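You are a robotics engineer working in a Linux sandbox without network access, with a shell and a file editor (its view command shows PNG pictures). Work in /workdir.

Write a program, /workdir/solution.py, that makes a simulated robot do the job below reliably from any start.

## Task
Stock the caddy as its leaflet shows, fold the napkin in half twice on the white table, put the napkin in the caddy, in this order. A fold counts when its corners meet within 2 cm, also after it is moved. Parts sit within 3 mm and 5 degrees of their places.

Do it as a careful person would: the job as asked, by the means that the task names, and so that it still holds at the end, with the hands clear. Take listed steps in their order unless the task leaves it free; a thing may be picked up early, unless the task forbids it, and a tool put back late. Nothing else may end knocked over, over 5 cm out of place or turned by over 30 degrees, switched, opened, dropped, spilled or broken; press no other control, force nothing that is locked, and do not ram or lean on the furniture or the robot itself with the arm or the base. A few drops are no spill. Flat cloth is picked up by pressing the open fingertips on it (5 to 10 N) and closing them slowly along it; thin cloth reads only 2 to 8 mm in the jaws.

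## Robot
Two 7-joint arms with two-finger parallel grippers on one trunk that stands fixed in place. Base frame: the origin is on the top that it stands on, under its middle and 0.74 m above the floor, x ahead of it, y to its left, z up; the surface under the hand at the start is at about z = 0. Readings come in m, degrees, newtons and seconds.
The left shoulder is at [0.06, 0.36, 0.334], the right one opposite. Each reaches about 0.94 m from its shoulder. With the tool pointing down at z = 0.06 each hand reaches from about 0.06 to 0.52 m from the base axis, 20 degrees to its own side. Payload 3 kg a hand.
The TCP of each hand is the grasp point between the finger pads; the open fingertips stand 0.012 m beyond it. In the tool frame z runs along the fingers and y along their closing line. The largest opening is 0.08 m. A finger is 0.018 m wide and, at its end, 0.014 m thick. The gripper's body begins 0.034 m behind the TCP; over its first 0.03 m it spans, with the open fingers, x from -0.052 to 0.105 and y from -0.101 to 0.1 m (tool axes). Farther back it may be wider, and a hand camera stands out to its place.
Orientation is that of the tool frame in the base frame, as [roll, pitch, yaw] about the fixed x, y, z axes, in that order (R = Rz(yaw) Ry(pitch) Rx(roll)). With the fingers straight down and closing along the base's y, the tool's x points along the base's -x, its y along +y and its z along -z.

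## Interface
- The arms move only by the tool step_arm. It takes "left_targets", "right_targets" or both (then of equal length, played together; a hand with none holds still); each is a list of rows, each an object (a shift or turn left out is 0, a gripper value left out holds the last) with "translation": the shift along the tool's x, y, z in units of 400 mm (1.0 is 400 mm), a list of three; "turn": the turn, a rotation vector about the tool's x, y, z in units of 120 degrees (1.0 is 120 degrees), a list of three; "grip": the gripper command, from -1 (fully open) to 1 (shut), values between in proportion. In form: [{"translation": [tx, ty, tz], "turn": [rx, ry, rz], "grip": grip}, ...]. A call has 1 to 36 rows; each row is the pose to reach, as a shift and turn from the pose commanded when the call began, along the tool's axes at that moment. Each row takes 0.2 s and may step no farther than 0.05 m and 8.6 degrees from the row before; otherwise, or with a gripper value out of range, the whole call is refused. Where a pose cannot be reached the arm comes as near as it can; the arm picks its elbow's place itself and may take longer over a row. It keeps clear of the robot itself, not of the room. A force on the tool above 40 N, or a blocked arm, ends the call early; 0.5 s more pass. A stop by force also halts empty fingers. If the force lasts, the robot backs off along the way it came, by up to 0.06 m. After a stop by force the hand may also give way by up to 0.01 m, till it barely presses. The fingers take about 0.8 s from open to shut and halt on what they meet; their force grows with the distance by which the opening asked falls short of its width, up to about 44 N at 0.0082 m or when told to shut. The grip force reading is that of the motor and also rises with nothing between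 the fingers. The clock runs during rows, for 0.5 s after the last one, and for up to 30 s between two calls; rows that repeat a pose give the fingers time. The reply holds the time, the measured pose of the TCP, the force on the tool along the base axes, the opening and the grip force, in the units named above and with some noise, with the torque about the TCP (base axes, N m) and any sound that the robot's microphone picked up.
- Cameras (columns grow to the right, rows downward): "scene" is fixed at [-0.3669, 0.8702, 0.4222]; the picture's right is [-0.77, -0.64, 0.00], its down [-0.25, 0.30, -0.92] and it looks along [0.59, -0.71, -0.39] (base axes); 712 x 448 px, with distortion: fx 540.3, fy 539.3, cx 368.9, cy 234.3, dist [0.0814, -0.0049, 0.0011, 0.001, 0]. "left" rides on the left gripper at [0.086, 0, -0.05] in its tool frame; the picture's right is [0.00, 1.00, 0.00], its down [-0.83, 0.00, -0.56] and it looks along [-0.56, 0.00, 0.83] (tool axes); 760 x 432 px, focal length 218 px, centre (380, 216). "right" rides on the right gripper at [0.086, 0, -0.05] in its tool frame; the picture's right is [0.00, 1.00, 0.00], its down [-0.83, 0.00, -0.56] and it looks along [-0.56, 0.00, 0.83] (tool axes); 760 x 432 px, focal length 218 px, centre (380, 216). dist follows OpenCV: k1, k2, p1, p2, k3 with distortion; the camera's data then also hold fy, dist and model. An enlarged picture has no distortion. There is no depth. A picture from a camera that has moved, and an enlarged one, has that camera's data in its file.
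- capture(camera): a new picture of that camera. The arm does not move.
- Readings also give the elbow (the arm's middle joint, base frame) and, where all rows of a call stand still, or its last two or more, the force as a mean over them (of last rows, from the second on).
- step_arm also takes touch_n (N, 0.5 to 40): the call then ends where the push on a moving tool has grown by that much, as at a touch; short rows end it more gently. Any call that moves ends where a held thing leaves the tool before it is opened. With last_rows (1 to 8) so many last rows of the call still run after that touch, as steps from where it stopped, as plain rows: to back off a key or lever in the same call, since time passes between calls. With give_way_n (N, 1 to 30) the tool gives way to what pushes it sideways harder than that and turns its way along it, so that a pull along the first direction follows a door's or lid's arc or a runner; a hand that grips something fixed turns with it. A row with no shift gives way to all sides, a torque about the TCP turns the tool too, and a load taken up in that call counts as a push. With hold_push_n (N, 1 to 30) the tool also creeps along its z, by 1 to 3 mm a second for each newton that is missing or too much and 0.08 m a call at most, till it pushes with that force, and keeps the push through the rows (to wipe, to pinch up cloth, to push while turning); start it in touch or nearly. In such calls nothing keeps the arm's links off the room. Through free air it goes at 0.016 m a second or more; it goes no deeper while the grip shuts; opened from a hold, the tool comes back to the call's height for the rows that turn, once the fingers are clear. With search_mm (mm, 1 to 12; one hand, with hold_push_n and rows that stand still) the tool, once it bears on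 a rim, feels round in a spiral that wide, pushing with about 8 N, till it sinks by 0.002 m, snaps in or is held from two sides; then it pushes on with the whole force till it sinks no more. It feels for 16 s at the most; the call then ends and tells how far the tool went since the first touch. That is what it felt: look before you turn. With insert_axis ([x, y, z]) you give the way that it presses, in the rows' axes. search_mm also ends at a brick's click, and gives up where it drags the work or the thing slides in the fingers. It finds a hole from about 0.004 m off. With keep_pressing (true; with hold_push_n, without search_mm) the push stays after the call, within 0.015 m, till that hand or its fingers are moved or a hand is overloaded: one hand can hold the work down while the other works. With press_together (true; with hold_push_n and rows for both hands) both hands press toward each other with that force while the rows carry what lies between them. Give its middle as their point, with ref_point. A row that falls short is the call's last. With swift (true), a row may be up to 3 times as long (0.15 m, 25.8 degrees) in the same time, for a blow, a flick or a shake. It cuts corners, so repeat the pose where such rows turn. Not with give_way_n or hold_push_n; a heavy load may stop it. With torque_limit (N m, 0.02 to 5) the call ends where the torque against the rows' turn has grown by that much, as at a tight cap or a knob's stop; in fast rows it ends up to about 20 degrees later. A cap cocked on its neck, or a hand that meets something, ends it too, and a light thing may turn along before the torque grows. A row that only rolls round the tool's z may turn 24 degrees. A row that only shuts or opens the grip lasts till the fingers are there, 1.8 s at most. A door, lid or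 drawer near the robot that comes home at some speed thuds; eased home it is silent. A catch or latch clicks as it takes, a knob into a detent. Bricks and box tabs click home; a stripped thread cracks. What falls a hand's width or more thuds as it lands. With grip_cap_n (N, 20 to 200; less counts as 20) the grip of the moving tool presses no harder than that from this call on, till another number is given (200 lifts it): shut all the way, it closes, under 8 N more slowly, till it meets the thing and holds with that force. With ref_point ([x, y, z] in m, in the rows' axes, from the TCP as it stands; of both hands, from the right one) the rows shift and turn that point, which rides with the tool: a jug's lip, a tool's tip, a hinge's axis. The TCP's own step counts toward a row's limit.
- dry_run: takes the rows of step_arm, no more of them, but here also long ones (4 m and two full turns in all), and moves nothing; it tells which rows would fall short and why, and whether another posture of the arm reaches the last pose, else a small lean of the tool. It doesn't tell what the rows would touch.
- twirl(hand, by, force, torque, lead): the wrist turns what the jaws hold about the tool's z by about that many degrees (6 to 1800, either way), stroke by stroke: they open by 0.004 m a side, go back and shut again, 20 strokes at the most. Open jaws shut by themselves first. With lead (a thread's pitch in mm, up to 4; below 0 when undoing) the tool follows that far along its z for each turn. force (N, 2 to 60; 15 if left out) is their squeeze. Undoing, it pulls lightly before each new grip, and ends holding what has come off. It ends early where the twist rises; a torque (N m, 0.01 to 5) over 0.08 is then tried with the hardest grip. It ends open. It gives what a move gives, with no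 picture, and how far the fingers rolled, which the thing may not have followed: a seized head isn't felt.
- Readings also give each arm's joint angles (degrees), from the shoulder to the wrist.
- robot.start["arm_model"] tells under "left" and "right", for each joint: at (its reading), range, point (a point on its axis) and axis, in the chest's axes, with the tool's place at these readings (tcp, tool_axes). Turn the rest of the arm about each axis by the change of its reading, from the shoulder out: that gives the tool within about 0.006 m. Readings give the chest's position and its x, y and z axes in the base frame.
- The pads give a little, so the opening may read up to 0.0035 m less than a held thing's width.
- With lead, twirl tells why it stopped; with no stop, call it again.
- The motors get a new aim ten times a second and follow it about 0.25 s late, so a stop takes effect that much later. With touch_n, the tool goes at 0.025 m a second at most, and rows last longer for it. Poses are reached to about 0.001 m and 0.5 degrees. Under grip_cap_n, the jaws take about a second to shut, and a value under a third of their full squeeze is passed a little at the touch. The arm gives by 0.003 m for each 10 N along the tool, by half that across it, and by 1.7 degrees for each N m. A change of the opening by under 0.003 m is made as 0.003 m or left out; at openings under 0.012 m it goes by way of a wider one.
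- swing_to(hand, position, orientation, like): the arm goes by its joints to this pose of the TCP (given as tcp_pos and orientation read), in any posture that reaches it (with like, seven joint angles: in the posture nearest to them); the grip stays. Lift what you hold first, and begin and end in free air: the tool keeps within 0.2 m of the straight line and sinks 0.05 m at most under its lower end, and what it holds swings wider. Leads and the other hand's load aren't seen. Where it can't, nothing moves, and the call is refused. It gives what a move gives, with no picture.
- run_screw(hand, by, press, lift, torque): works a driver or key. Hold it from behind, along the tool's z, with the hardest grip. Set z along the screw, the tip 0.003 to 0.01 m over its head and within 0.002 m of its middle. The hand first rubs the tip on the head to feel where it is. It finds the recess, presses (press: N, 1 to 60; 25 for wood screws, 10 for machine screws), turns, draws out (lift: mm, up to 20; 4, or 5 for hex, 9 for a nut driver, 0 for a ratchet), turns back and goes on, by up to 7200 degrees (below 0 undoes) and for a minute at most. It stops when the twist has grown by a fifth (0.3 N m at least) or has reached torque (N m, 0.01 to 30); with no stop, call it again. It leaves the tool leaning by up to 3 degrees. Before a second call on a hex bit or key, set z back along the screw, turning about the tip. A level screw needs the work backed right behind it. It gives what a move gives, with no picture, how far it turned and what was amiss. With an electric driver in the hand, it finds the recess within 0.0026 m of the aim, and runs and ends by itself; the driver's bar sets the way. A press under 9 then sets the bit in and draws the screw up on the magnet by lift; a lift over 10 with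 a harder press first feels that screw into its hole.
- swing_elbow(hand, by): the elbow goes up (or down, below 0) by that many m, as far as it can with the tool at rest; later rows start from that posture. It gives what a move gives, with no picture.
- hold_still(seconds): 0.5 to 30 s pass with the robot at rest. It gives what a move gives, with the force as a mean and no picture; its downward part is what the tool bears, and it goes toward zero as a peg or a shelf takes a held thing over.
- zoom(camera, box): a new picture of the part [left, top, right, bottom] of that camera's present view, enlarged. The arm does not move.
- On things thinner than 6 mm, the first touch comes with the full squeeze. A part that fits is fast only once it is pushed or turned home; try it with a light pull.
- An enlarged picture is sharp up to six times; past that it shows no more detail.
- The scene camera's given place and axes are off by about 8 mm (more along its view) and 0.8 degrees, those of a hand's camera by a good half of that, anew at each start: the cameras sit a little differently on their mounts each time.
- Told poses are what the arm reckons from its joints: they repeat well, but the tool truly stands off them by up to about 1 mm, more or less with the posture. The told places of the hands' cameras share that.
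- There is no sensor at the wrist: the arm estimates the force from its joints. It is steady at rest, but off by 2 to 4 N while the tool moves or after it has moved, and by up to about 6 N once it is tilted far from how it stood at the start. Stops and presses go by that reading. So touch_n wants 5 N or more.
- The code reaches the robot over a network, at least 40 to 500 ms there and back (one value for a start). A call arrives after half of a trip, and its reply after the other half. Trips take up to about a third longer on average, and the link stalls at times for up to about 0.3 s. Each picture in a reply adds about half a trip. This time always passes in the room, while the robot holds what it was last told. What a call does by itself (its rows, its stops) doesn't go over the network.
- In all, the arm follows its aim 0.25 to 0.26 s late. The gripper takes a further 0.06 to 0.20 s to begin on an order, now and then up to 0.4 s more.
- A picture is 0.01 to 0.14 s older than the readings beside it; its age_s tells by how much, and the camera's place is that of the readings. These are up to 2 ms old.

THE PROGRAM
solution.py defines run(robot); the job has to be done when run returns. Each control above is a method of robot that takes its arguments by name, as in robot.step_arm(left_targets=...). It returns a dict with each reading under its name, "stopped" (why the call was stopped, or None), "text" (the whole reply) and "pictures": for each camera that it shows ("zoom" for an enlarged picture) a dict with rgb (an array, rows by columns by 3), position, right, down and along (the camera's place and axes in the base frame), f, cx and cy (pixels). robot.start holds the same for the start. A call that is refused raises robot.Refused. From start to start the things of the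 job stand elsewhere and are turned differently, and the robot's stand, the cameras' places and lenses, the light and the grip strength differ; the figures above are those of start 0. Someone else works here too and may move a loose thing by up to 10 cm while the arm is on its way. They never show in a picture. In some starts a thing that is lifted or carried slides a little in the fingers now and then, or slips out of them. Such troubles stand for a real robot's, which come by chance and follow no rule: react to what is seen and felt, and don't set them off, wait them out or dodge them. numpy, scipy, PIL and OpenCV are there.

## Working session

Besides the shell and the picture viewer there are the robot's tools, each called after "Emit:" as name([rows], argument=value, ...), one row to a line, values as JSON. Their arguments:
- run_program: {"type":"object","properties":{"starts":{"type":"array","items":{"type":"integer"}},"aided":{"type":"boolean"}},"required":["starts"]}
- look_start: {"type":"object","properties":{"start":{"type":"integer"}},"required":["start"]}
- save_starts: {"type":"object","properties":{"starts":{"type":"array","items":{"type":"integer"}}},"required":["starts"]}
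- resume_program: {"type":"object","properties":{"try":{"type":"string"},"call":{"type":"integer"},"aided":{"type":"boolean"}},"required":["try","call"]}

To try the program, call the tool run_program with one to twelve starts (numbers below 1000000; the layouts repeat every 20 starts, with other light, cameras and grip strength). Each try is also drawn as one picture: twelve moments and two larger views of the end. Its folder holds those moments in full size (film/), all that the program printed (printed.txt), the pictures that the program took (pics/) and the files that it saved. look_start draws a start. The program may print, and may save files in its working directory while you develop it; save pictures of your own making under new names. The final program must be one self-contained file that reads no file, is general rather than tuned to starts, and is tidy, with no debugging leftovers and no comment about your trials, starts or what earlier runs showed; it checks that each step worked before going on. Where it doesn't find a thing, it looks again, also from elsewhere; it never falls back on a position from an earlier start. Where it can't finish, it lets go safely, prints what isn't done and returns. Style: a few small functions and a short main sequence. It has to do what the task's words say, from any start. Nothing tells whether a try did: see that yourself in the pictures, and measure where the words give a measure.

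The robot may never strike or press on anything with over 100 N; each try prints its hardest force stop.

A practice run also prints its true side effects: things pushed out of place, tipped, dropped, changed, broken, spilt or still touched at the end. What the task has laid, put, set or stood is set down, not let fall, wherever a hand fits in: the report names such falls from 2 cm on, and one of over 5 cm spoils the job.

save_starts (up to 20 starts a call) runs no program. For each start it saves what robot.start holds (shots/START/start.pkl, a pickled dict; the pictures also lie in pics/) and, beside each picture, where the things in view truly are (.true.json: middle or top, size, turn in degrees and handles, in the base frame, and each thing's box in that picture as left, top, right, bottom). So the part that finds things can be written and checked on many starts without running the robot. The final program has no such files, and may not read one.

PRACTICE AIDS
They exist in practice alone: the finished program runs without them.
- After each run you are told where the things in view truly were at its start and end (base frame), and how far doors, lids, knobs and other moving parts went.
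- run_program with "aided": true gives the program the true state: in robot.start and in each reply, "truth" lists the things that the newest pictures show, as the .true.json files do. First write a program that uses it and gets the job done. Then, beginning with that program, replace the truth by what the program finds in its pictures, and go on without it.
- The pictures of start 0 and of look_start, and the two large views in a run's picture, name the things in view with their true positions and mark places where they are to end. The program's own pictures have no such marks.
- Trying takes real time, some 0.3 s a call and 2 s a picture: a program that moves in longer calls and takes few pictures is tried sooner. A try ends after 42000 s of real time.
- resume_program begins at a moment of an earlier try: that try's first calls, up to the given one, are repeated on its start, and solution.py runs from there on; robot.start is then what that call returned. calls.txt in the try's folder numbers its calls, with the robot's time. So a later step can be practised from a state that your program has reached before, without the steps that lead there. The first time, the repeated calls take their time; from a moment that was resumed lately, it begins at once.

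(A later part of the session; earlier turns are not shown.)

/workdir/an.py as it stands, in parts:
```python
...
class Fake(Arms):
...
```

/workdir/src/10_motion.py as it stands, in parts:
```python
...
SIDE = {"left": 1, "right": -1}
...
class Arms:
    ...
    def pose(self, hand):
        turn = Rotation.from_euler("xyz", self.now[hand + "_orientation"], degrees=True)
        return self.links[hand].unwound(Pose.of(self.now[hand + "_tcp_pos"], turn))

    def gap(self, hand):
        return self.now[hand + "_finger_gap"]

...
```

View /workdir/view/m.jpg

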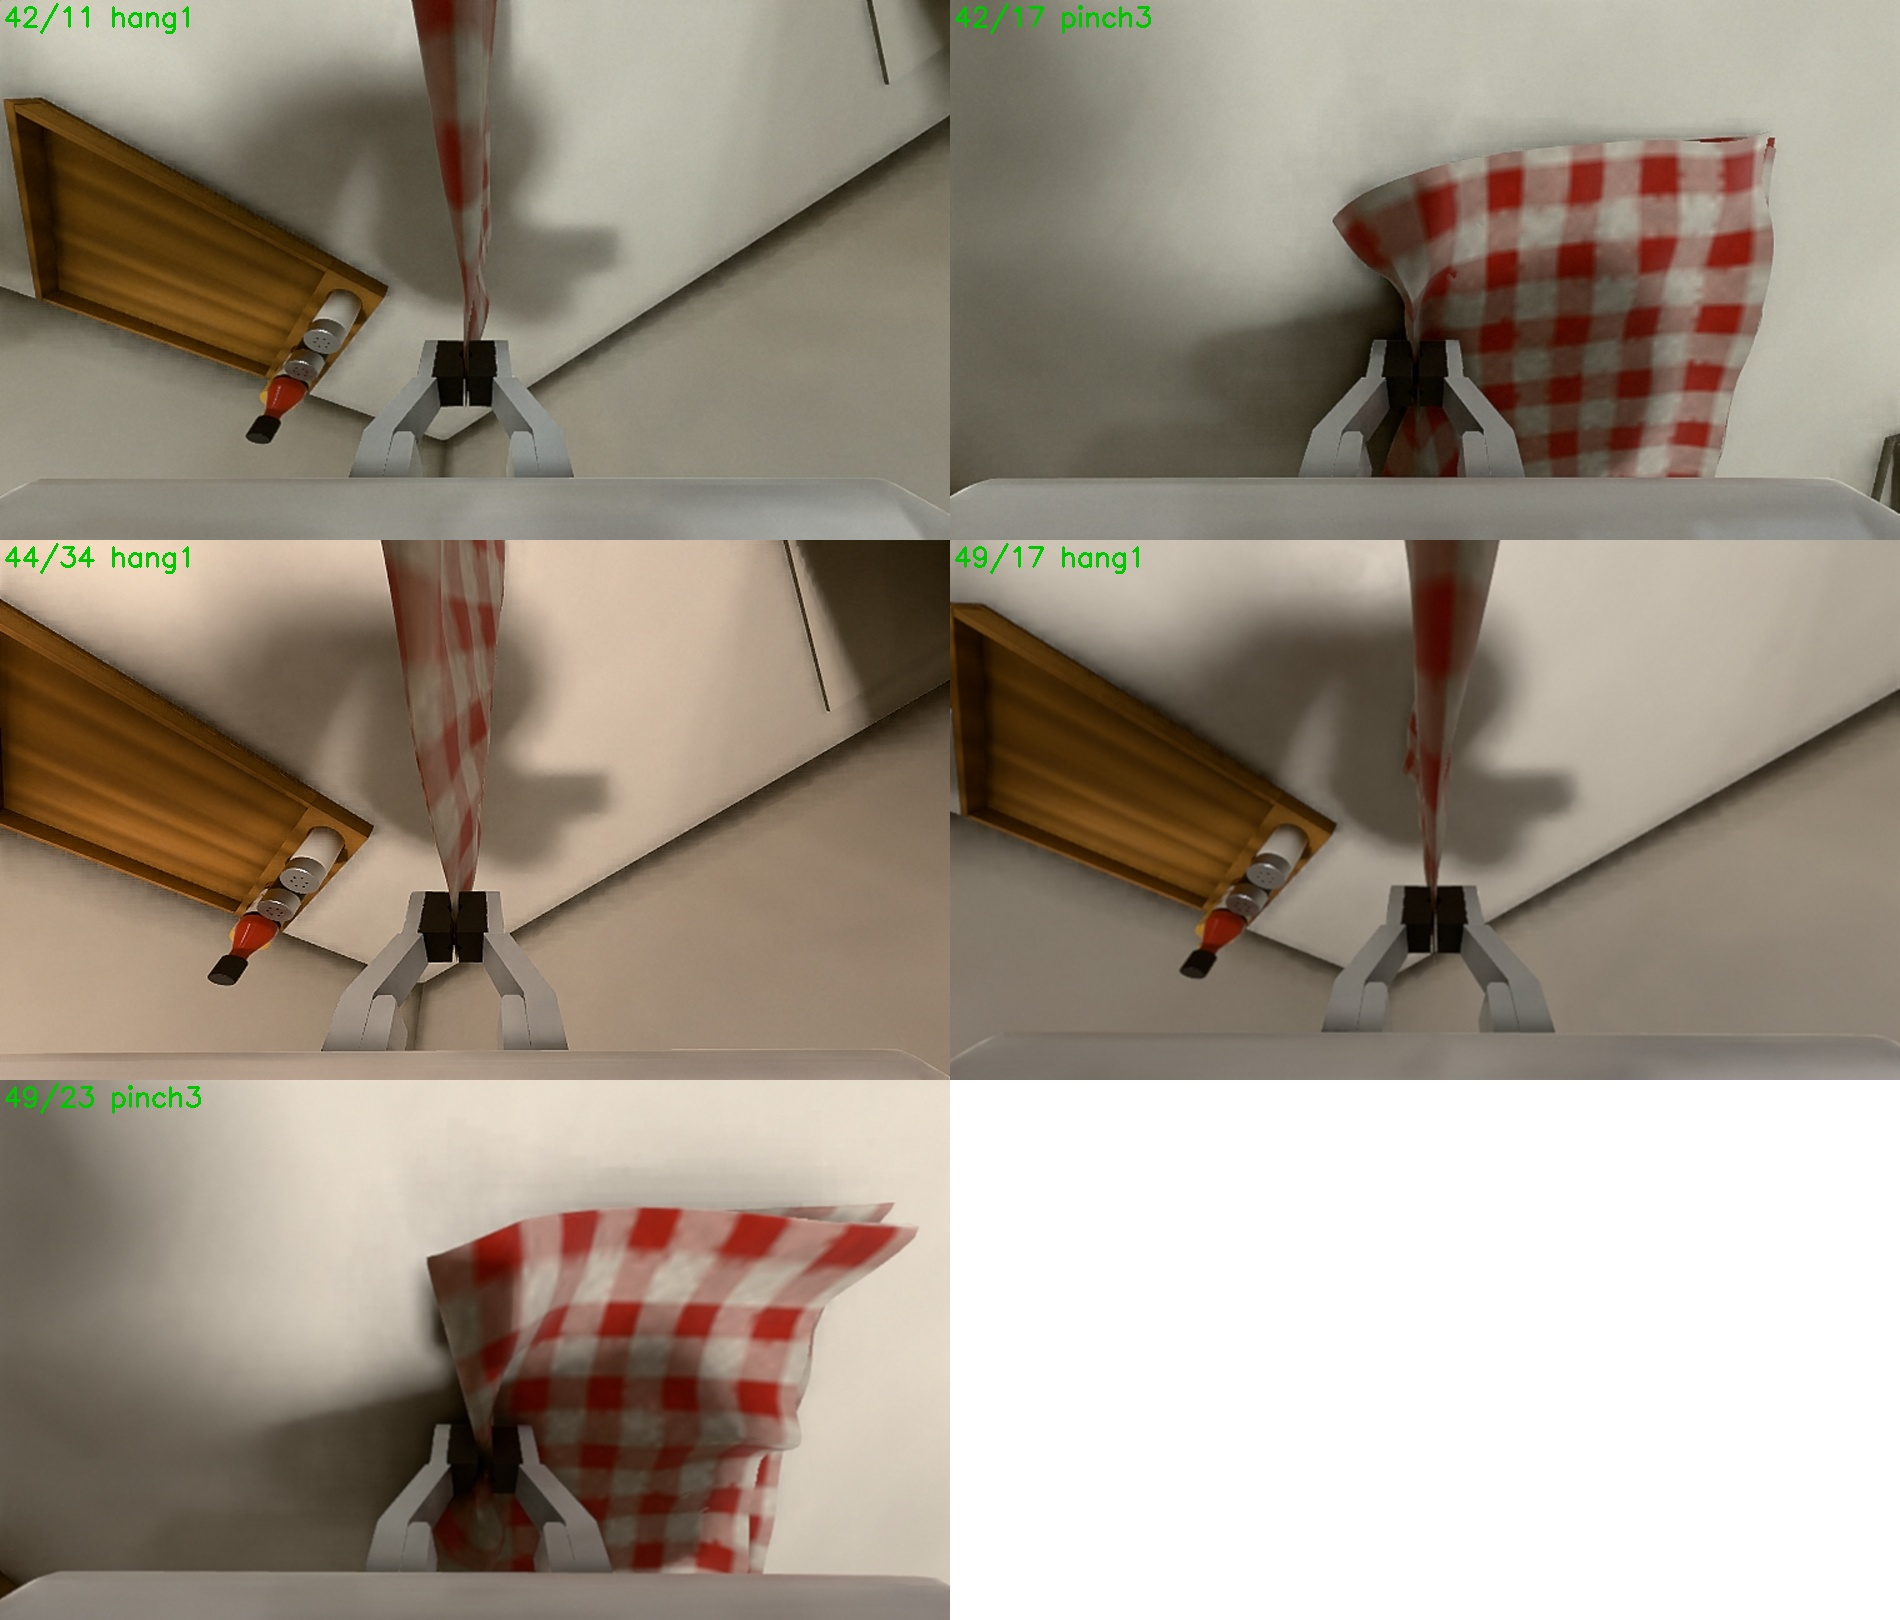

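```bash
cd /workdir && grep -B8 -A6 -E "T hang1" runs/094_start49/printed.txt | cut -c1-160; grep -B4 -A6 -E "T hang1" runs/094_start42/printed.txt | cut -c1-160; for d in runs/079_* runs/057_*; do echo $d; grep -A7 -E "T hang1" $d/printed.txt | grep -E "hang1|landed|T fold1|GAPS" | cut -c1-130; done
```

```text
   shape [288, 326, 237, 320] [6, 4, 29, 0] 23 dg 0
   hem [146, -159] [110, 135] 295 7 0.40 [True, True]
   pinch ('right', [113, -144], -43, 0, 0.002, 33) ('left', [82, 119], -43, 0, 0.002, 33) 712
   taut 0.275 [-4, 6]
   T spread [[160, 153], [-105, 135], [-104, -180], [161, -174]] z [ 6 10  6  4] open 0.88 top 0.02
   A0.89
   shape [294, 323, 294, 334] [3, 2, 1, 6] 7 dg -8
   pinch ('right', [-6, -160], -48, 1, 0.002, 32) ('left', [-6, 141], -50, 0, 0.002, 32) 745
   T hang1 [[28, 139], [4, 125], [7, -194], [33, -192]] z [32 47 34 32] open 0.09 top 0.199
   landed [[75,142],[43,112],[73,-190],[77,-188]] [1 0 3 6] 0.026
   T fold1 [[74, 141], [42, 111], [71, -190], [75, -189]] z [1 0 3 5] open 0.5 top 0.017
   A0.50
   fold1 [[74,141],[42,111],[71,-190],[75,-189]] [1 0 3 5] 0.017
   GAPS  {'01': 43, '23': 4}
   shape [164, 334, 162, 334] [1, 1, 9, 2] 8 dg -5
   T spread [[164, -189], [-104, -183], [-105, 148], [150, 130]] z [ 1 10  3 17] open 0.9 top 0.017
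   A0.90
   shape [298, 329, 293, 333] [0, 3, 5, 2] 6 dg 12
   pinch ('right', [0, -172], -51, 0, 0.002, 35) ('left', [-5, 131], -51, 0, 0.002, 34) 458
   T hang1 [[39, -195], [23, -188], [20, 139], [59, 126]] z [33 31 33 46] open 0.1 top 0.2
   landed [[78,-191],[78,-186],[72,146],[65,131]] [ 1  1  1 17] 0.026
   T fold1 [[78, -191], [78, -186], [72, 146], [65, 130]] z [ 1  1  1 18] open 0.51 top 0.018
   A0.51
   fold1 [[78,-191],[78,-186],[72,146],[65,130]] [ 1  1  1 18] 0.018
   GAPS  {'01': 5, '23': 24}
   shape [166, 337, 161, 338] [0, 3, 7, 3] 5 dg 4
runs/079_start10
   T hang1 [[16, -195], [25, 133], [5, 146], [16, -178]] z [33 35 34 36] open 0.1 top 0.199
   landed [[78,-193],[74,136],[73,152],[70,-178]] [1 5 1 1] 0.026
   T fold1 [[76, -192], [73, 136], [72, 153], [68, -179]] z [1 4 1 1] open 0.5 top 0.016
   GAPS  {'03': 15, '12': 16}
   T fold1 [[76, -192], [73, 136], [72, 153], [68, -179]] z [1 4 1 1] open 0.5 top 0.016
runs/079_start12
runs/079_start16
runs/079_start17
   T hang1 [[39, -193], [36, 137], [16, 147], [37, -183]] z [30 32 31 30] open 0.07 top 0.199
   landed [[78,-190],[77,140],[73,152],[76,-181]] [2 2 1 1] 0.026
   T fold1 [[78, -189], [77, 140], [73, 152], [75, -181]] z [2 2 1 1] open 0.52 top 0.016
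   GAPS  {'03': 8, '12': 12}
   T fold1 [[78, -189], [77, 140], [73, 152], [75, -181]] z [2 2 1 1] open 0.52 top 0.016
runs/079_start18
   T hang1 [[17, 140], [15, 136], [10, -186], [18, -179]] z [34 33 37 42] open 0.08 top 0.199
   landed [[77,144],[72,142],[72,-187],[76,-185]] [2 1 1 1] 0.026
   T fold1 [[77, 144], [72, 142], [72, -187], [76, -185]] z [2 1 1 1] open 0.51 top 0.016
   GAPS  {'01': 5, '23': 4}
   T fold1 [[77, 144], [72, 142], [72, -187], [76, -185]] z [2 1 1 1] open 0.51 top 0.016
runs/079_start19
   T hang1 [[27, -189], [27, -184], [31, 143], [25, 138]] z [34 34 36 32] open 0.07 top 0.199
   landed [[70,-187],[78,-181],[75,147],[76,142]] [1 1 2 1] 0.027
   T fold1 [[70, -186], [76, -180], [75, 147], [76, 142]] z [1 1 1 1] open 0.51 top 0.014
   GAPS  {'01': 9, '23': 4}
   T fold1 [[70, -186], [76, -180], [75, 147], [76, 142]] z [1 1 1 1] open 0.51 top 0.014
runs/079_start2
   T hang1 [[11, -194], [13, 123], [4, 142], [2, -170]] z [33 43 36 41] open 0.1 top 0.199
   landed [[77,-193],[74,129],[72,147],[72,-186]] [1 1 1 1] 0.026
   T fold1 [[75, -194], [74, 129], [72, 147], [72, -186]] z [1 1 1 1] open 0.52 top 0.014
   GAPS  {'03': 8, '12': 18}
   T fold1 [[75, -194], [74, 129], [72, 147], [72, -186]] z [1 1 1 1] open 0.52 top 0.014
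runs/079_start3
runs/079_start5
runs/079_start6
   T hang1 [[-1, -187], [4, -182], [25, 146], [18, 141]] z [36 38 34 32] open 0.09 top 0.199
   landed [[73,-185],[81,-182],[74,151],[70,146]] [1 1 6 4] 0.028
   T fold1 [[72, -185], [80, -182], [73, 151], [70, 146]] z [1 1 6 4] open 0.51 top 0.015
   GAPS  {'01': 8, '23': 6}
   T fold1 [[72, -185], [80, -182], [73, 151], [70, 146]] z [1 1 6 4] open 0.51 top 0.015
runs/079_start7
   T hang1 [[26, -187], [21, -183], [15, 143], [22, 143]] z [32 31 33 31] open 0.09 top 0.199
   landed [[77,-186],[72,-185],[70,145],[79,145]] [6 1 1 3] 0.027
   T fold1 [[77, -186], [72, -185], [70, 145], [80, 145]] z [5 1 1 3] open 0.51 top 0.016
   GAPS  {'01': 6, '23': 9}
   T fold1 [[77, -186], [72, -185], [70, 145], [80, 145]] z [5 1 1 3] open 0.51 top 0.016
runs/079_start9
   T hang1 [[23, -190], [25, -184], [33, 145], [21, 139]] z [32 33 33 32] open 0.1 top 0.198
   landed [[70,-188],[76,-184],[77,147],[71,142]] [1 1 6 1] 0.027
   T fold1 [[69, -188], [76, -185], [77, 147], [71, 142]] z [1 1 5 1] open 0.51 top 0.016
   GAPS  {'01': 7, '23': 8}
   T fold1 [[69, -188], [76, -185], [77, 147], [71, 142]] z [1 1 5 1] open 0.51 top 0.016
   T hang1 [[37, 142], [37, -189], [18, -191], [36, 137]] z [31 35 32 32] open 0.08 top 0.199
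   landed [[77,145],[74,-185],[72,-187],[68,147]] [ 1 13  2  1] 0.025
   T fold1 [[76, 145], [74, -185], [72, -187], [68, 147]] z [ 1 12  2  1] open 0.51 top 0.016
   GAPS  {'03': 8, '12': 10}
   T fold1 [[76, 145], [74, -185], [72, -187], [68, 147]] z [ 1 12  2  1] open 0.51 top 0.016
runs/057_start1
   T hang1 [[22, -184], [20, -185], [14, 145], [40, 143]] z [32 31 35 36] open 0.1 top 0.199
   landed [[76,-181],[72,-183],[68,150],[74,149]] [1 1 1 8] 0.026
   T fold1 [[73, -182], [70, -184], [67, 150], [74, 148]] z [1 1 1 8] open 0.5 top 0.018
   GAPS  {'01': 4, '23': 9}
runs/057_start14
runs/057_start15
   T hang1 [[7, -182], [17, -189], [18, 141], [3, 141]] z [34 38 34 34] open 0.11 top 0.198
   landed [[73,-181],[77,-188],[75,145],[70,149]] [1 1 1 1] 0.026
   T fold1 [[71, -181], [75, -189], [74, 146], [69, 149]] z [1 1 1 1] open 0.5 top 0.019
   GAPS  {'01': 8, '23': 6}
runs/057_start2
runs/057_start3
runs/057_start5
runs/057_start6
runs/057_start9
```

```bash
cd /workdir && cat > oor.py <<'E'
from an import *
for d in sorted(glob.glob(f'runs/{sys.argv[1]}_*')):
    L=pickle.load(open(d+'/log.pkl','rb'))
    for i,(n,kw,now) in enumerate(L):
        if n=='step_arm' and ('out of reach' in now['text'] or 'passed its limit' in now['text'] or ('left the tool' in now['text'] and 'hold_push_n' not in kw)):
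            a,b=Fake(L[i-1][2]),Fake(now); ex=' | '.join(l for l in now['text'].split('\n') if not l.startswith(('time_s','left_','right_','chest')))
            print(d.split('start')[1],i+1,now['time_s'],{k:(len(v) if 'targ' in k else v) for k,v in kw.items() if k!='insert_axis'},ex[:200])
            for h in SIDE:
                if h+'_targets' in kw: print('    ',h,np.round(a.pose(h),2).tolist(),'->',np.round(b.pose(h),2).tolist(),np.round(now[h+'_joint angles']).astype(int).tolist(),a.gap(h),b.gap(h))
print({h:LK[h].model['range'].tolist() for h in SIDE})
E
python3 oor.py 094
```

```text
42 533 1041.4 {'right_targets': 4} right joints allow a turn about the tool's z of: [150.0, -270.0] | stopped in row 3 (right hand): the held thing left the tool; the commanded pose is now the measured one
     right [0.35, -0.06, 0.02, 28.9, 4.7, 0.0] -> [0.35, -0.06, 0.02, 28.9, 4.8, 0.0] [34, 23, 9, 148, -9, 15, 22] 0.0139 0.0074
42 541 1054.8 {'left_targets': 5} left hand out of reach, approached as far as the arm can: row 4 (row 4: the arm would meet the other arm; short by 0.008 m and 0.0 degrees) | left joints allow a turn about the tool's z of: [240.0, -1
     left [0.31, 0.16, 0.08, -69.6, -0.2, -0.3] -> [0.31, 0.08, 0.06, -69.6, -0.2, -0.3] [64, 9, -13, 160, 12, 11, -30] 0.0022 0.0022
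43 98 135.0 {'right_targets': 9} right joints allow a turn about the tool's z of: [90.0, -230.0] | head pan, tilt: [-4.7, 63.8] | heard: thud | stopped in row 9 (right hand): the held thing left the tool; the commanded pose is now th
     right [0.25, -0.45, 0.02, -45.1, 25.4, 0.1] -> [0.46, -0.43, 0.18, -45.1, 24.8, -0.2] [-13, 3, -2, 138, 14, 62, 21] 0.0328 0.0
44 373 697.7 {'right_targets': 4} right joints allow a turn about the tool's z of: [160.0, -240.0] | stopped in row 3 (right hand): the held thing left the tool; the commanded pose is now the measured one
     right [0.26, -0.04, 0.02, 67.5, 16.6, 0.2] -> [0.26, -0.04, 0.02, 67.3, 16.7, -0.1] [51, 21, 6, 147, -10, 29, 0] 0.0129 0.0056
45 307 569.0 {'left_targets': 4} left joints allow a turn about the tool's z of: [220.0, -200.0] | stopped in row 3 (left hand): the held thing left the tool; the commanded pose is now the measured one
     left [0.38, -0.02, 0.02, -86.9, -0.1, 0.4] -> [0.38, -0.02, 0.02, -86.9, 0.0, 0.2] [50, 29, 0, 135, 0, 15, -37] 0.0133 0.0068
45 493 992.0 {'left_targets': 15, 'right_targets': 15} left hand out of reach, approached as far as the arm can: row 4 (row 4: the arm would meet the other arm; short by 0.007 m and 1.0 degrees) | left joints allow a turn about the tool's z of: [30.0, -80
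     left [0.18, -0.04, 0.05, -27.7, -0.1, -0.1] -> [0.2, -0.04, 0.13, -31.1, 0.1, -0.3] [91, 2, -20, 153, 2, 25, 38] 0.0025 0.0025
     right [0.38, -0.05, 0.01, 32.9, 0.0, -0.3] -> [0.39, -0.06, 0.1, 28.5, 0.3, -0.2] [3, 13, 36, 146, -20, 24, 28] 0.0022 0.0022
46 36 55.3 {'right_targets': 6} right joints allow a turn about the tool's z of: [20.0, -300.0] | stopped in row 4 (right hand): the held thing left the tool; the commanded pose is now the measured one
     right [0.4, -0.52, 0.05, -120.0, -0.0, 0.1] -> [0.42, -0.51, 0.13, -120.0, -0.1, -0.4] [-48, -2, 25, 158, 2, 24, 96] 0.0347 0.0
46 435 812.4 {'left_targets': 4} left joints allow a turn about the tool's z of: [330.0, -100.0] | stopped in row 2 (left hand): the held thing left the tool; the commanded pose is now the measured one
     left [0.4, 0.05, 0.02, 27.4, -0.1, -0.4] -> [0.4, 0.05, 0.02, 27.4, -0.1, 0.0] [43, 26, 0, 142, 0, 12, 70] 0.0131 0.0124
47 204 343.5 {'left_targets': 15, 'right_targets': 15} left hand out of reach, approached as far as the arm can: row 3 (row 3: the arm would meet the other arm; short by 0.012 m and 1.0 degrees) | left joints allow a turn about the tool's z of: [20.0, -90
     left [0.18, -0.04, 0.05, -42.0, -0.2, -0.2] -> [0.18, -0.04, 0.1, -43.0, 0.1, -0.1] [61, 8, 11, 153, -4, 20, 32] 0.0021 0.0021
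     right [0.4, -0.04, 0.02, 15.7, 0.1, 0.3] -> [0.4, -0.05, 0.07, 14.3, -0.2, 0.3] [38, 16, 4, 144, -3, 20, 30] 0.0016 0.0016
47 345 649.2 {'right_targets': 4} right joints allow a turn about the tool's z of: [160.0, -260.0] | stopped in row 2 (right hand): the held thing left the tool; the commanded pose is now the measured one
     right [0.45, -0.03, 0.01, 37.7, -0.5, -0.1] -> [0.45, -0.03, 0.02, 37.7, -0.3, -0.1] [38, 30, 2, 132, -3, 17, 5] 0.0133 0.0126
47 378 727.4 {'left_targets': 4} left joints allow a turn about the tool's z of: [170.0, -210.0] | stopped in row 3 (left hand): the held thing left the tool; the commanded pose is now the measured one
     left [0.4, -0.22, 0.01, -124.0, -0.3, -0.3] -> [0.4, -0.22, 0.01, -124.4, -0.3, -0.3] [59, 49, 1, 95, -1, 37, -65] 0.0135 0.006
47 408 797.1 {'left_targets': 15, 'right_targets': 15} left hand out of reach, approached as far as the arm can: row 5 (row 5: the arm would meet the other arm; short by 0.022 m and 3.0 degrees) | left joints allow a turn about the tool's z of: [230.0, -9
     left [0.18, -0.04, 0.05, -42.6, -0.1, 0.0] -> [0.2, -0.04, 0.14, -47.7, -0.2, -0.1] [58, 1, 12, 153, 0, 26, 22] 0.0022 0.0022
     right [0.4, -0.06, 0.01, 11.4, 0.2, -0.1] -> [0.42, -0.08, 0.12, 3.1, -0.1, -0.1] [39, 8, -1, 145, 0, 27, 35] 0.002 0.002
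47 486 969.6 {'right_targets': 4} right joints allow a turn about the tool's z of: [200.0, -220.0] | stopped in row 3 (right hand): the held thing left the tool; the commanded pose is now the measured one
     right [0.43, -0.07, 0.01, 70.7, -0.2, -0.4] -> [0.43, -0.07, 0.02, 70.8, -0.1, -0.4] [36, 27, 1, 141, -4, 12, -30] 0.0131 0.0054
47 523 1054.4 {'right_targets': 4} right joints allow a turn about the tool's z of: [170.0, -250.0] | stopped in row 3 (right hand): the held thing left the tool; the commanded pose is now the measured one
     right [0.34, -0.1, 0.02, 51.6, 12.5, 0.0] -> [0.34, -0.1, 0.02, 51.5, 12.7, -0.1] [30, 22, 11, 147, -16, 25, 4] 0.0134 0.0058
47 542 1098.5 {'left_targets': 15, 'right_targets': 15} left hand out of reach, approached as far as the arm can: row 5 (row 5: the arm would meet the other arm; short by 0.022 m and 4.0 degrees) | left joints allow a turn about the tool's z of: [250.0, -7
     left [0.18, -0.04, 0.05, -22.2, 0.2, 0.3] -> [0.2, -0.04, 0.13, -28.4, 0.2, 0.1] [41, 1, 28, 153, -1, 26, 43] 0.0019 0.0019
     right [0.41, -0.01, 0.01, 46.6, -0.1, 0.2] -> [0.43, -0.04, 0.12, 36.1, -0.2, 0.1] [41, 11, 0, 140, 0, 29, 4] 0.0022 0.0022
48 408 854.3 {'hold_push_n': 8, 'left_targets': 16} left joints allow a turn about the tool's z of: [290.0, -140.0] | stops so far: 1, the hardest at 51 N | stopped in row 8 (left hand): the force on the tool passed its limit at 51 N (the readings are 
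     left [0.38, 0.06, 0.02, -16.2, -0.2, 0.3] -> [0.38, 0.06, 0.01, -16.5, -0.2, 0.7] [46, 25, -2, 146, 0, 10, 28] 0.049 0.0389
49 53 86.8 {'right_targets': 5} right joints allow a turn about the tool's z of: [90.0, -240.0] | stopped in row 4 (right hand): the held thing left the tool; the commanded pose is now the measured one
     right [0.4, -0.59, 0.11, -54.8, 0.3, 0.4] -> [0.43, -0.58, 0.18, -55.3, -0.3, -0.1] [-12, -5, -19, 151, -3, 34, 28] 0.0168 0.0
51 219 347.1 {'left_targets': 15, 'right_targets': 15} left joints allow a turn about the tool's z of: [250.0, -130.0] | right joints allow a turn about the tool's z of: [120.0, -210.0] | stopped in row 11 (right hand): the held thing left the tool; the c
     left [0.31, 0.16, 0.08, -69.8, 0.2, -0.1] -> [0.35, 0.05, 0.28, -53.1, 0.1, -0.0] [51, -18, -5, 146, -2, 52, -6] 0.002 0.002
     right [0.37, -0.07, 0.02, 14.8, 3.8, -0.1] -> [0.47, -0.14, 0.26, 31.8, 1.1, 0.2] [35, -8, -7, 139, -1, 50, -3] 0.0015 0.0
51 347 607.5 {'right_targets': 4} right joints allow a turn about the tool's z of: [260.0, -170.0] | stopped in row 3 (right hand): the held thing left the tool; the commanded pose is now the measured one
     right [0.36, -0.04, 0.01, 137.1, 0.0, 0.2] -> [0.36, -0.04, 0.02, 137.1, -0.0, 0.3] [46, 24, 1, 146, -3, 10, -88] 0.0141 0.0056
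53 277 477.2 {'left_targets': 5} left hand out of reach, approached as far as the arm can: row 5 (row 5: the arm would meet the other arm; short by 0.012 m and 0.0 degrees) | left joints allow a turn about the tool's z of: [220.0, -9
     left [0.31, 0.16, 0.08, -69.8, 0.2, -0.4] -> [0.31, 0.06, 0.06, -69.8, 0.2, -0.5] [57, 11, -5, 157, 6, 12, -24] 0.0021 0.0021
53 279 481.1 {'left_targets': 3} left hand out of reach, approached as far as the arm can: row 1 (row 1: the arm would meet the other arm; short by 0.04 m and 0.0 degrees) | left joints allow a turn about the tool's z of: [20.0, 0.0]
     left [0.31, 0.06, 0.07, -69.7, 0.2, -0.1] -> [0.31, 0.06, 0.07, -69.7, 0.2, -0.1] [12, 13, 32, 156, -27, 15, 0] 0.0399 0.0801
53 404 779.0 {'left_targets': 15, 'right_targets': 15} left hand out of reach, approached as far as the arm can: row 5 (row 5: the arm would meet the other arm; short by 0.013 m and 2.0 degrees) | left joints allow a turn about the tool's z of: [230.0, -9
     left [0.18, -0.04, 0.05, -37.5, 0.0, -0.1] -> [0.21, -0.03, 0.15, -45.5, 0.1, 0.1] [61, -1, 8, 152, 0, 29, 24] 0.0015 0.0015
     right [0.42, -0.01, 0.01, 56.7, 0.0, 0.1] -> [0.44, -0.04, 0.12, 46.0, 0.1, -0.1] [42, 12, -2, 138, 1, 30, -6] 0.0021 0.0021
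53 425 820.3 {'right_targets': 4} right joints allow a turn about the tool's z of: [160.0, -250.0] | stopped in row 2 (right hand): the held thing left the tool; the commanded pose is now the measured one
     right [0.24, -0.03, 0.02, 65.8, 15.0, -0.5] -> [0.24, -0.03, 0.02, 65.9, 15.2, -0.2] [48, 21, 11, 147, -13, 27, 6] 0.0132 0.0129
53 476 932.6 {'left_targets': 14, 'right_targets': 14} left joints allow a turn about the tool's z of: [40.0, -110.0] | right joints allow a turn about the tool's z of: [110.0, -220.0] | stopped in row 5 (right hand): the held thing left the tool; the com
     left [0.18, -0.04, 0.05, -53.0, 0.3, -0.0] -> [0.21, -0.03, 0.15, -59.0, 0.0, -0.2] [68, -2, 1, 152, 0, 29, 9] 0.0024 0.0024
     right [0.41, -0.1, 0.01, 33.3, -0.4, 0.0] -> [0.43, -0.12, 0.12, 26.9, -0.2, 0.4] [24, 6, 9, 149, -1, 25, 8] 0.0018 0.0
53 490 960.4 {'left_targets': 18} left joints allow a turn about the tool's z of: [160.0, -240.0] | stopped in row 6 (left hand): the held thing left the tool; the commanded pose is now the measured one
     left [0.4, -0.07, 0.01, -153.8, -0.1, 0.2] -> [0.41, -0.1, 0.19, -136.4, -3.9, -0.1] [48, 16, 4, 121, 4, 43, -88] 0.0018 0.0
{'left': [[-164.0, 164.0], [-99.0, 99.0], [-164.0, 164.0], [6.0, 174.0], [-164.0, 164.0], [-33.0, 179.0], [-209.0, 119.0]], 'right': [[-164.0, 164.0], [-99.0, 99.0], [-164.0, 164.0], [6.0, 174.0], [-164.0, 164.0], [-33.0, 179.0], [-209.0, 119.0]]}
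```

```bash
cd /workdir && cat > t18.py <<'E'
from an import *
for s in (50,47):
  L=pickle.load(open(f'runs/094_start{s}/log.pkl','rb'))
  for i,(n,kw,now) in enumerate(L[:62]):
    if i>20 and n not in('zoom','capture'):
        a=Fake(now); j=np.array(now['right_joint angles'])
        print(s,i+1,n,now['time_s'],np.round(a.pose('right'),3).tolist(),np.round(j).astype(int).tolist(),now['right_elbow'],a.gap('right'))
E
python3 t18.py; cat src/30_parts.py src/35_partsight.py
```

```text
50 23 step_arm 43.8 [0.476, -0.433, 0.078, -30.1, -0.4, -0.0] [-41, 13, 27, 151, -20, 18, 35] [0.1931, -0.426, 0.625] 0.0347
50 24 step_arm 46.7 [0.477, -0.432, 0.053, -30.0, 0.1, 0.2] [-37, 18, 22, 150, -26, 15, 39] [0.214, -0.4381, 0.6108] 0.0347
50 25 step_arm 47.9 [0.477, -0.432, 0.053, -30.0, 0.1, 0.2] [-37, 18, 22, 150, -26, 15, 39] [0.214, -0.4381, 0.6108] 0.0468
50 26 step_arm 49.0 [0.477, -0.433, 0.123, -30.1, 0.1, 0.2] [-46, 4, 35, 152, -5, 25, 24] [0.156, -0.391, 0.645] 0.0468
50 28 step_arm 53.6 [0.403, -0.52, 0.126, -120.0, 0.0, -0.1] [-56, -4, 32, 160, 5, 23, 91] [0.1239, -0.3769, 0.6542] 0.0497
50 30 step_arm 55.0 [0.401, -0.521, 0.096, -120.0, -0.1, -0.2] [-57, 3, 30, 160, -5, 18, 99] [0.1432, -0.4112, 0.646] 0.0497
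50 31 step_arm 56.0 [0.402, -0.52, 0.096, -120.0, -0.2, 0.3] [-57, 3, 30, 160, -6, 17, 100] [0.1437, -0.412, 0.6451] 0.0497
50 32 step_arm 56.9 [0.401, -0.521, 0.096, -120.0, 0.5, 0.0] [-57, 3, 30, 160, -4, 17, 97] [0.143, -0.4121, 0.6459] 0.0497
50 33 step_arm 59.5 [0.402, -0.521, 0.052, -120.0, -0.1, -0.1] [-49, 14, 18, 158, -24, 10, 112] [0.178, -0.4561, 0.623] 0.0497
50 34 step_arm 60.5 [0.402, -0.521, 0.052, -120.0, -0.1, -0.1] [-49, 13, 18, 158, -24, 11, 112] [0.178, -0.4561, 0.623] 0.0497
50 35 step_arm 61.9 [0.402, -0.521, 0.052, -120.0, -0.1, -0.1] [-49, 13, 18, 158, -24, 10, 112] [0.178, -0.4561, 0.623] 0.0346
50 36 step_arm 63.6 [0.475, -0.489, 0.128, -120.0, -0.3, 0.2] [-52, 5, 33, 150, -7, 26, 108] [0.1539, -0.406, 0.6427] 0.0346
50 38 step_arm 65.8 [0.477, -0.492, 0.077, -120.0, 0.3, 0.3] [-43, 14, 22, 149, -16, 18, 114] [0.1919, -0.4399, 0.6221] 0.0346
50 39 step_arm 66.8 [0.477, -0.49, 0.078, -120.0, -0.0, -0.3] [-43, 14, 22, 148, -16, 20, 114] [0.1921, -0.4388, 0.622] 0.0346
50 40 step_arm 67.8 [0.477, -0.49, 0.078, -120.0, -0.2, 0.1] [-42, 14, 22, 149, -17, 19, 115] [0.1921, -0.4388, 0.622] 0.0346
50 41 swing_elbow 68.8 [0.477, -0.491, 0.078, -120.0, -0.2, 0.1] [-42, 14, 22, 149, -17, 19, 115] [0.1929, -0.4391, 0.6222] 0.0346
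50 42 step_arm 70.4 [0.477, -0.49, 0.2, -120.0, -0.2, 0.1] [-44, -7, 27, 148, 5, 38, 99] [0.1088, -0.3552, 0.657] 0.0346
50 43 step_arm 74.6 [0.46, -0.421, 0.3, 0.0, 30.1, 0.2] [-27, -4, 20, 126, -2, 88, -7] [0.122, -0.3599, 0.6551] 0.0346
50 45 step_arm 79.8 [0.376, -0.523, 0.21, 137.5, 0.1, -0.1] [-9, -23, -20, 162, -12, 41, -156] [0.0019, -0.3789, 0.655] 0.0346
50 47 step_arm 83.4 [0.375, -0.523, 0.21, 48.1, -0.1, -0.1] [-25, -22, -3, 162, -2, 40, -74] [0.0181, -0.345, 0.6581] 0.0346
50 49 step_arm 87.2 [0.376, -0.523, 0.21, -42.0, 0.1, -0.1] [-40, -23, 14, 162, 8, 41, 9] [0.036, -0.313, 0.656] 0.0346
50 51 step_arm 91.0 [0.376, -0.523, 0.21, -132.7, -0.1, -0.2] [-56, -25, 31, 161, 19, 42, 92] [0.0561, -0.2781, 0.65] 0.0346
50 53 step_arm 95.4 [0.476, -0.49, 0.21, -119.9, -0.2, 0.1] [-55, -10, 39, 148, 10, 40, 96] [0.1069, -0.3371, 0.656] 0.0346
50 55 swing_elbow 97.0 [0.476, -0.49, 0.21, -120.0, -0.2, 0.1] [-55, -10, 39, 148, 10, 40, 96] [0.1069, -0.3371, 0.656] 0.0346
50 56 step_arm 97.9 [0.475, -0.49, 0.2, -119.9, -0.2, 0.0] [-56, -9, 39, 148, 8, 39, 96] [0.112, -0.3439, 0.6559] 0.0346
50 57 step_arm 102.1 [0.46, -0.421, 0.301, -0.4, 29.6, -0.0] [-36, -5, 29, 126, -2, 88, -7] [0.1199, -0.3548, 0.6551] 0.0346
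50 59 step_arm 107.2 [0.376, -0.521, 0.209, 138.0, -0.3, -0.1] [-17, -22, -11, 162, -6, 40, -161] [0.0131, -0.3611, 0.6569] 0.0344
50 61 step_arm 111.0 [0.376, -0.521, 0.21, 48.5, 0.2, 0.0] [-32, -22, 6, 162, 3, 40, -78] [0.027, -0.33, 0.658] 0.0344
47 22 step_arm 43.0 [0.476, -0.432, 0.121, -29.9, 0.1, -0.0] [-44, 4, 34, 152, -6, 24, 24] [0.158, -0.3919, 0.644] 0.0467
47 24 step_arm 47.4 [0.402, -0.52, 0.126, -120.1, 0.2, 0.0] [-54, -4, 30, 160, 6, 23, 91] [0.122, -0.3758, 0.654] 0.0497
47 26 step_arm 48.5 [0.402, -0.52, 0.096, -120.1, -0.3, -0.3] [-55, 3, 29, 160, -6, 18, 100] [0.144, -0.4111, 0.6451] 0.0497
47 27 step_arm 50.9 [0.402, -0.52, 0.052, -120.1, -0.1, 0.3] [-48, 13, 17, 158, -24, 10, 112] [0.178, -0.454, 0.6241] 0.0497
47 28 step_arm 51.8 [0.402, -0.52, 0.052, -119.6, 0.1, -0.1] [-49, 13, 18, 158, -23, 10, 111] [0.1782, -0.455, 0.623] 0.0497
47 29 step_arm 53.5 [0.402, -0.52, 0.052, -119.6, 0.1, -0.2] [-49, 13, 18, 158, -23, 10, 111] [0.1782, -0.455, 0.623] 0.0347
47 30 step_arm 55.2 [0.476, -0.491, 0.128, -120.1, -0.1, 0.2] [-51, 5, 33, 150, -7, 26, 107] [0.156, -0.4077, 0.6428] 0.0347
47 32 step_arm 56.9 [0.477, -0.49, 0.077, -120.1, 0.1, 0.1] [-44, 14, 23, 149, -17, 19, 115] [0.1919, -0.4411, 0.6209] 0.0347
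47 33 step_arm 57.7 [0.477, -0.491, 0.078, -120.1, 0.1, 0.1] [-44, 14, 23, 148, -17, 19, 115] [0.191, -0.441, 0.6219] 0.0347
47 34 step_arm 58.5 [0.478, -0.489, 0.078, -120.1, -0.0, 0.1] [-44, 14, 23, 149, -17, 19, 115] [0.1919, -0.44, 0.622] 0.0347
47 35 swing_elbow 59.5 [0.478, -0.489, 0.078, -120.1, -0.0, 0.1] [-44, 14, 23, 149, -17, 19, 115] [0.1919, -0.441, 0.622] 0.0347
47 36 step_arm 60.9 [0.478, -0.49, 0.2, -120.1, -0.1, -0.4] [-46, -7, 29, 148, 5, 39, 99] [0.1111, -0.3549, 0.6573] 0.0347
47 37 step_arm 65.0 [0.46, -0.42, 0.3, -0.1, 29.9, -0.3] [-29, -4, 22, 126, -2, 88, -7] [0.1202, -0.3579, 0.655] 0.0347
47 39 step_arm 67.3 [0.46, -0.2, 0.3, 0.2, 29.8, 0.3] [-15, -1, 33, 122, 9, 87, 14] [0.1349, -0.3342, 0.651] 0.0347
47 41 step_arm 72.1 [0.369, -0.516, 0.21, 138.4, -0.0, 0.4] [-9, -25, -20, 163, -13, 41, -156] [-0.008, -0.377, 0.653] 0.0347
47 43 step_arm 75.6 [0.37, -0.515, 0.211, 48.6, -0.1, 0.1] [-24, -24, -2, 164, -1, 41, -74] [0.0101, -0.3409, 0.656] 0.0347
47 45 step_arm 79.0 [0.37, -0.515, 0.21, -41.7, -0.1, 0.2] [-40, -25, 15, 164, 10, 40, 8] [0.028, -0.305, 0.654] 0.0347
47 47 step_arm 82.5 [0.369, -0.516, 0.21, -131.3, 0.1, 0.0] [-54, -27, 31, 163, 21, 43, 90] [0.047, -0.2689, 0.6469] 0.0347
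47 49 step_arm 86.4 [0.476, -0.491, 0.21, -120.4, -0.5, 0.0] [-58, -10, 41, 148, 10, 41, 96] [0.108, -0.3349, 0.6559] 0.0347
47 51 swing_elbow 87.6 [0.476, -0.492, 0.21, -120.5, -0.4, 0.0] [-58, -10, 41, 148, 10, 41, 96] [0.108, -0.3349, 0.6559] 0.0347
47 52 step_arm 88.4 [0.476, -0.492, 0.2, -120.5, -0.4, 0.0] [-58, -9, 41, 148, 8, 39, 97] [0.1133, -0.3418, 0.6559] 0.0347
47 53 step_arm 92.6 [0.46, -0.42, 0.3, 0.1, 29.9, 0.3] [-38, -5, 31, 126, -2, 88, -8] [0.122, -0.355, 0.655] 0.0347
47 55 step_arm 95.5 [0.46, -0.201, 0.3, 0.1, 30.1, -0.4] [-24, 0, 42, 122, 9, 88, 15] [0.1361, -0.334, 0.6511] 0.0347
47 57 step_arm 101.0 [0.369, -0.514, 0.208, 138.0, -0.1, 0.0] [-17, -24, -11, 164, -7, 40, -160] [0.0029, -0.359, 0.6559] 0.0347
47 59 step_arm 104.3 [0.37, -0.516, 0.21, 48.8, -0.4, 0.0] [-32, -24, 6, 164, 4, 40, -79] [0.019, -0.3249, 0.6561] 0.0347
47 61 step_arm 107.7 [0.37, -0.516, 0.21, -41.7, 0.3, 0.0] [-47, -25, 23, 163, 15, 42, 4] [0.039, -0.2899, 0.6519] 0.0347


# ---------------------------------------------------------------- the caddy and its parts

CADDY_SIZE, CADDY_TOP = np.array([0.304, 0.24]), 0.022
TRAY_SIZE, TRAY_MIDDLE, TRAY_FLOOR = np.array([0.228, 0.228]), np.array([-0.029, 0.0]), 0.006
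HOLES = np.array([(0.12, 0.0864), (0.12, 0.0288), (0.12, -0.0288), (0.12, -0.0864)])

# A mark is what a thing is known by: level circles at a height above its foot, and the shade at their centre.
Mark = namedtuple("Mark", "height radii shade")
HOLE_MARKS = [Mark(0.016, (radius, radius + 0.0016), None) for radius in (0.0182, 0.0182, 0.0202, 0.0232)]
WHITE, GREY, BLACK = (0, 0, -0.4), (0.22, 0.5, -1.6), (0.15, 0.15, -2.2)
RED, AMBER, YELLOW = (1.08, 0.7, -1.8), (0.61, 1.45, -1.8), (0.29, 1.6, -0.9)

# In the leaflet's order. The seat is the height of the foot once the part is in its place.
Part = namedtuple("Part", "name radius height grip_height grip_width hole seat mark")
PARTS = [
    Part("salt shaker", 0.0175, 0.068, 0.046, 0.035, 0, TRAY_FLOOR, Mark(0.068, (0.0115, 0.0132), WHITE)),
    Part("pepper shaker", 0.0175, 0.068, 0.046, 0.035, 1, TRAY_FLOOR, Mark(0.068, (0.0115, 0.0132), GREY)),
    Part("sauce bottle", 0.0195, 0.115, 0.106, 0.017, 2, TRAY_FLOOR, Mark(0.115, (0.007, 0.0085), RED)),
    Part("honey pot", 0.0225, 0.05, 0.048, 0.045, 3, TRAY_FLOOR, Mark(0.05, (0.0185, 0.0227), AMBER)),
    Part("honey pot lid", 0.0225, 0.029, 0.028, 0.016, 3, 0.05, Mark(0.01, (0.0227,), YELLOW)),
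    Part("salt cap", 0.017, 0.015, 0.016, 0.034, 0, 0.064, Mark(0.0135, (0.017,), WHITE)),
    Part("pepper cap", 0.017, 0.015, 0.016, 0.034, 1, 0.064, Mark(0.0135, (0.017,), WHITE)),
    Part("sauce cap", 0.012, 0.018, 0.016, 0.024, 2, 0.106, Mark(0.018, (0.0115,), BLACK)),
]


class Caddy(namedtuple("Caddy", "x y angle")):
    """Its own first axis points from the tray to the row of holes."""

    @property
    def axes(self):
        return towards(np.array([self.angle, self.angle + 90]))

    @property
    def corners(self):
        return self.spot(np.array([(1, 1), (1, -1), (-1, -1), (-1, 1)]) * CADDY_SIZE / 2)

    def spot(self, own=(0.0, 0.0)):
        return self[:2] + np.asarray(own) @ self.axes

    def beyond(self, spots, size=CADDY_SIZE, middle=(0.0, 0.0)):
        return (np.abs((spots - self.spot(middle)) @ self.axes.T) - size / 2).max(-1)

    def seat(self, part):
        return at(self.spot(HOLES[part.hole]), part.seat)

    def uppermost(self, hole, placed):
        """The mark and the foot of whatever shows on top at a hole."""
        stack = [(part.mark, self.seat(part)) for part in placed if part.hole == hole]
        return stack[-1] if stack else (HOLE_MARKS[hole], at(self.spot(HOLES[hole]), TRAY_FLOOR))


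def ring_scores(chart, radii):
    """For each cell, how much of the circles round it shows as an edge; 1 is all of them."""
    slopes = np.gradient(chart.logs, axis=0) + 1j * np.gradient(chart.logs, axis=1)
    edges = (slopes ** 2).sum(-1)
    edges /= cv2.dilate(np.abs(edges), disc(2)) + 4e-4
    reach = int(max(radii) / chart.step) + 3
    around = np.arange(-reach, reach + 1)[:, None] + 1j * np.arange(-reach, reach + 1)
    weights = sum(np.exp(-(np.abs(around) - radius / chart.step) ** 2 / 0.8) for radius in radii)
    kernel = weights / weights.sum() * np.exp(2j * np.angle(around))
    return cv2.filter2D(edges.real, -1, kernel.real) + cv2.filter2D(edges.imag, -1, kernel.imag)


def pinpoint(view, mark, foot, reach):
    """The exact foot of a thing that stands within reach of the given one, and how clearly it shows."""
    chart = Chart(view, foot[:2], reach + max(mark.radii) + 0.003, foot[2] + mark.height, 0.0004)
    scores = ring_scores(chart, mark.radii) * (length(chart.grid - foot[:2]) < reach)
    peak = chart.grid[np.unravel_index(scores.argmax(), scores.shape)]
    weights = np.maximum(scores - 0.8 * scores.max(), 1e-9) * (length(chart.grid - peak) < 0.001)
    return at(np.average(chart.grid.reshape(-1, 2), 0, weights.ravel()), foot[2]), scores.max()


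def search(views, mark, foot, reach, taken):
    """The rough foot of a thing that at least two views agree on, away from the spots already taken."""
    layers = []
    for view in views:
        chart = Chart(view, foot[:2], reach + 0.03, foot[2] + mark.height)
        likeness = np.exp(-length((cv2.blur(chart.shades, (7, 7)) - mark.shade) / (0.3, 0.6, 1.2)) ** 2)
        layers.append(cv2.dilate(ring_scores(chart, mark.radii) * likeness, disc(8)))
    scores = cv2.blur(np.sort(layers, 0)[-3:-1].mean(0), (7, 7)) * (length(chart.grid - foot[:2]) < reach)
    for other in taken:
        scores[length(chart.grid - other[:2]) < 0.026] = 0
    print('     search %.2f'%scores.max(),end='') #DEBUG
    best = chart.grid[np.unravel_index(scores.argmax(), scores.shape)]
    print('/%.2f'%scores[length(chart.grid-best)>0.026].max(),end='') #DEBUG
    return at(best, foot[2]) if scores.max() > 0.11 else None


def rough_caddy(view):
    """The wooden rectangle of the right size, turned so that its holes lie on the side away from the robot."""
    chart = Chart(view, view.place[:2], 0.45, CADDY_TOP, 0.0015)
    wood = closed(opened((chart.shades[..., :2] > (0.15, 0.3)).all(-1), 2), 3)
    patches, count = ndimage.label(opened(ndimage.binary_fill_holes(wood), 18))
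    for patch in range(1, count + 1):
        middle, size, angle = cv2.minAreaRect(np.float32(chart.outline(patches == patch)))
        if np.abs(sorted(size, reverse=True) - CADDY_SIZE).max() < 0.03:
            holes = cv2.dilate(ring_scores(chart, (0.0185, 0.0205, 0.0235)), disc(8))
            ways = [Caddy(*middle, wrapped(angle + 90 * (size[0] < size[1]) + turn)) for turn in (0, 180)]
            return max(ways, key=lambda caddy: chart.read(holes, caddy.spot(HOLES)).sum())
    return None


def align(views, marks, feet, mount):
    """Finds how the camera sits on its mount and where the things stand, so that all views agree."""
    heights = feet[:, 2] + [mark.height for mark in marks]
    for reach in (0.015, 0.004):
        found = [[pinpoint(view, mark, foot, reach) for mark, foot in zip(marks, feet)] for view in views]
        pixels = [view.pixels(np.c_[[foot[:2] for foot, _ in row], heights]) for view, row in zip(views, found)]
        weights = np.clip(np.array([[score for _, score in row] for row in found]) / 0.2 - 1, 0.01, 1)[..., None]

        def misses(guess):
            spots = guess[6:].reshape(-1, 2)
            for view in views:
                view.remount(guess[:6])
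            seen = np.array([view.spots(row, heights) for view, row in zip(views, pixels)])
            row_length = length(spots[0] - spots[3]) - length(HOLES[0] - HOLES[3])
            return np.r_[(weights * (seen - spots)).ravel(), row_length, 0.05 * guess[:6]]

        guess = least_squares(misses, np.r_[mount, feet[:, :2].ravel()], loss="soft_l1", f_scale=0.0003).x
        misses(guess)
        mount, feet = guess[:6], np.c_[guess[6:].reshape(-1, 2), feet[:, 2]]
    return mount, feet


def find_caddy(arms):
    for y in (-0.42, -0.2, -0.5):
        arms.move("right", Pose(0.46, y, 0.3, 0, 30))
        caddy = rough_caddy(View(arms.call("capture", camera="right")["pictures"]["right"], arms.mount))
        if caddy:
            return caddy
    raise Trouble("the caddy is not in sight")


def survey(arms, placed, loose):
    """Turns the wrist above the caddy and gives the caddy's pose and the feet of the loose parts."""
    caddy = find_caddy(arms)
    spot, views = caddy.spot((0.015, 0)), []
    for height, reach, turns in ((0.21, 0.19, (120, 30, -60, -150)), (0.26, 0.3, (-110, -20, 70, 150))):
        for turn in turns:
            arms.move("right", Pose(*spot, height, arms.links["right"].middle_yaw(spot) + turn))
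            views.append(look(arms, caddy.spot(), reach, CADDY_TOP))
        marks, feet = map(list, zip(*(caddy.uppermost(hole, placed) for hole in range(4))))
        for part in loose:
            foot = search(views, part.mark, at(caddy.spot(), TRAY_FLOOR), reach + 0.03, feet)
            if foot is None and part == PARTS[len(placed)]:
                foot = search(views, part.mark, caddy.seat(part), 0.012, [])
            if foot is None:
                break
            marks.append(part.mark)
            feet.append(foot if caddy.beyond(foot[:2]) < 0 else at(foot, 0))
        else:
            arms.mount, feet = align(views, marks, np.array(feet), arms.mount)
            caddy = Caddy(*feet[:4, :2].mean(0), heading(feet[0] - feet[3]) - 90)
            return Caddy(*caddy.spot(-HOLES.mean(0)), caddy.angle), dict(zip(loose, feet[4:]))
    raise Trouble(f"the {part.name} is nowhere to be seen standing")
```

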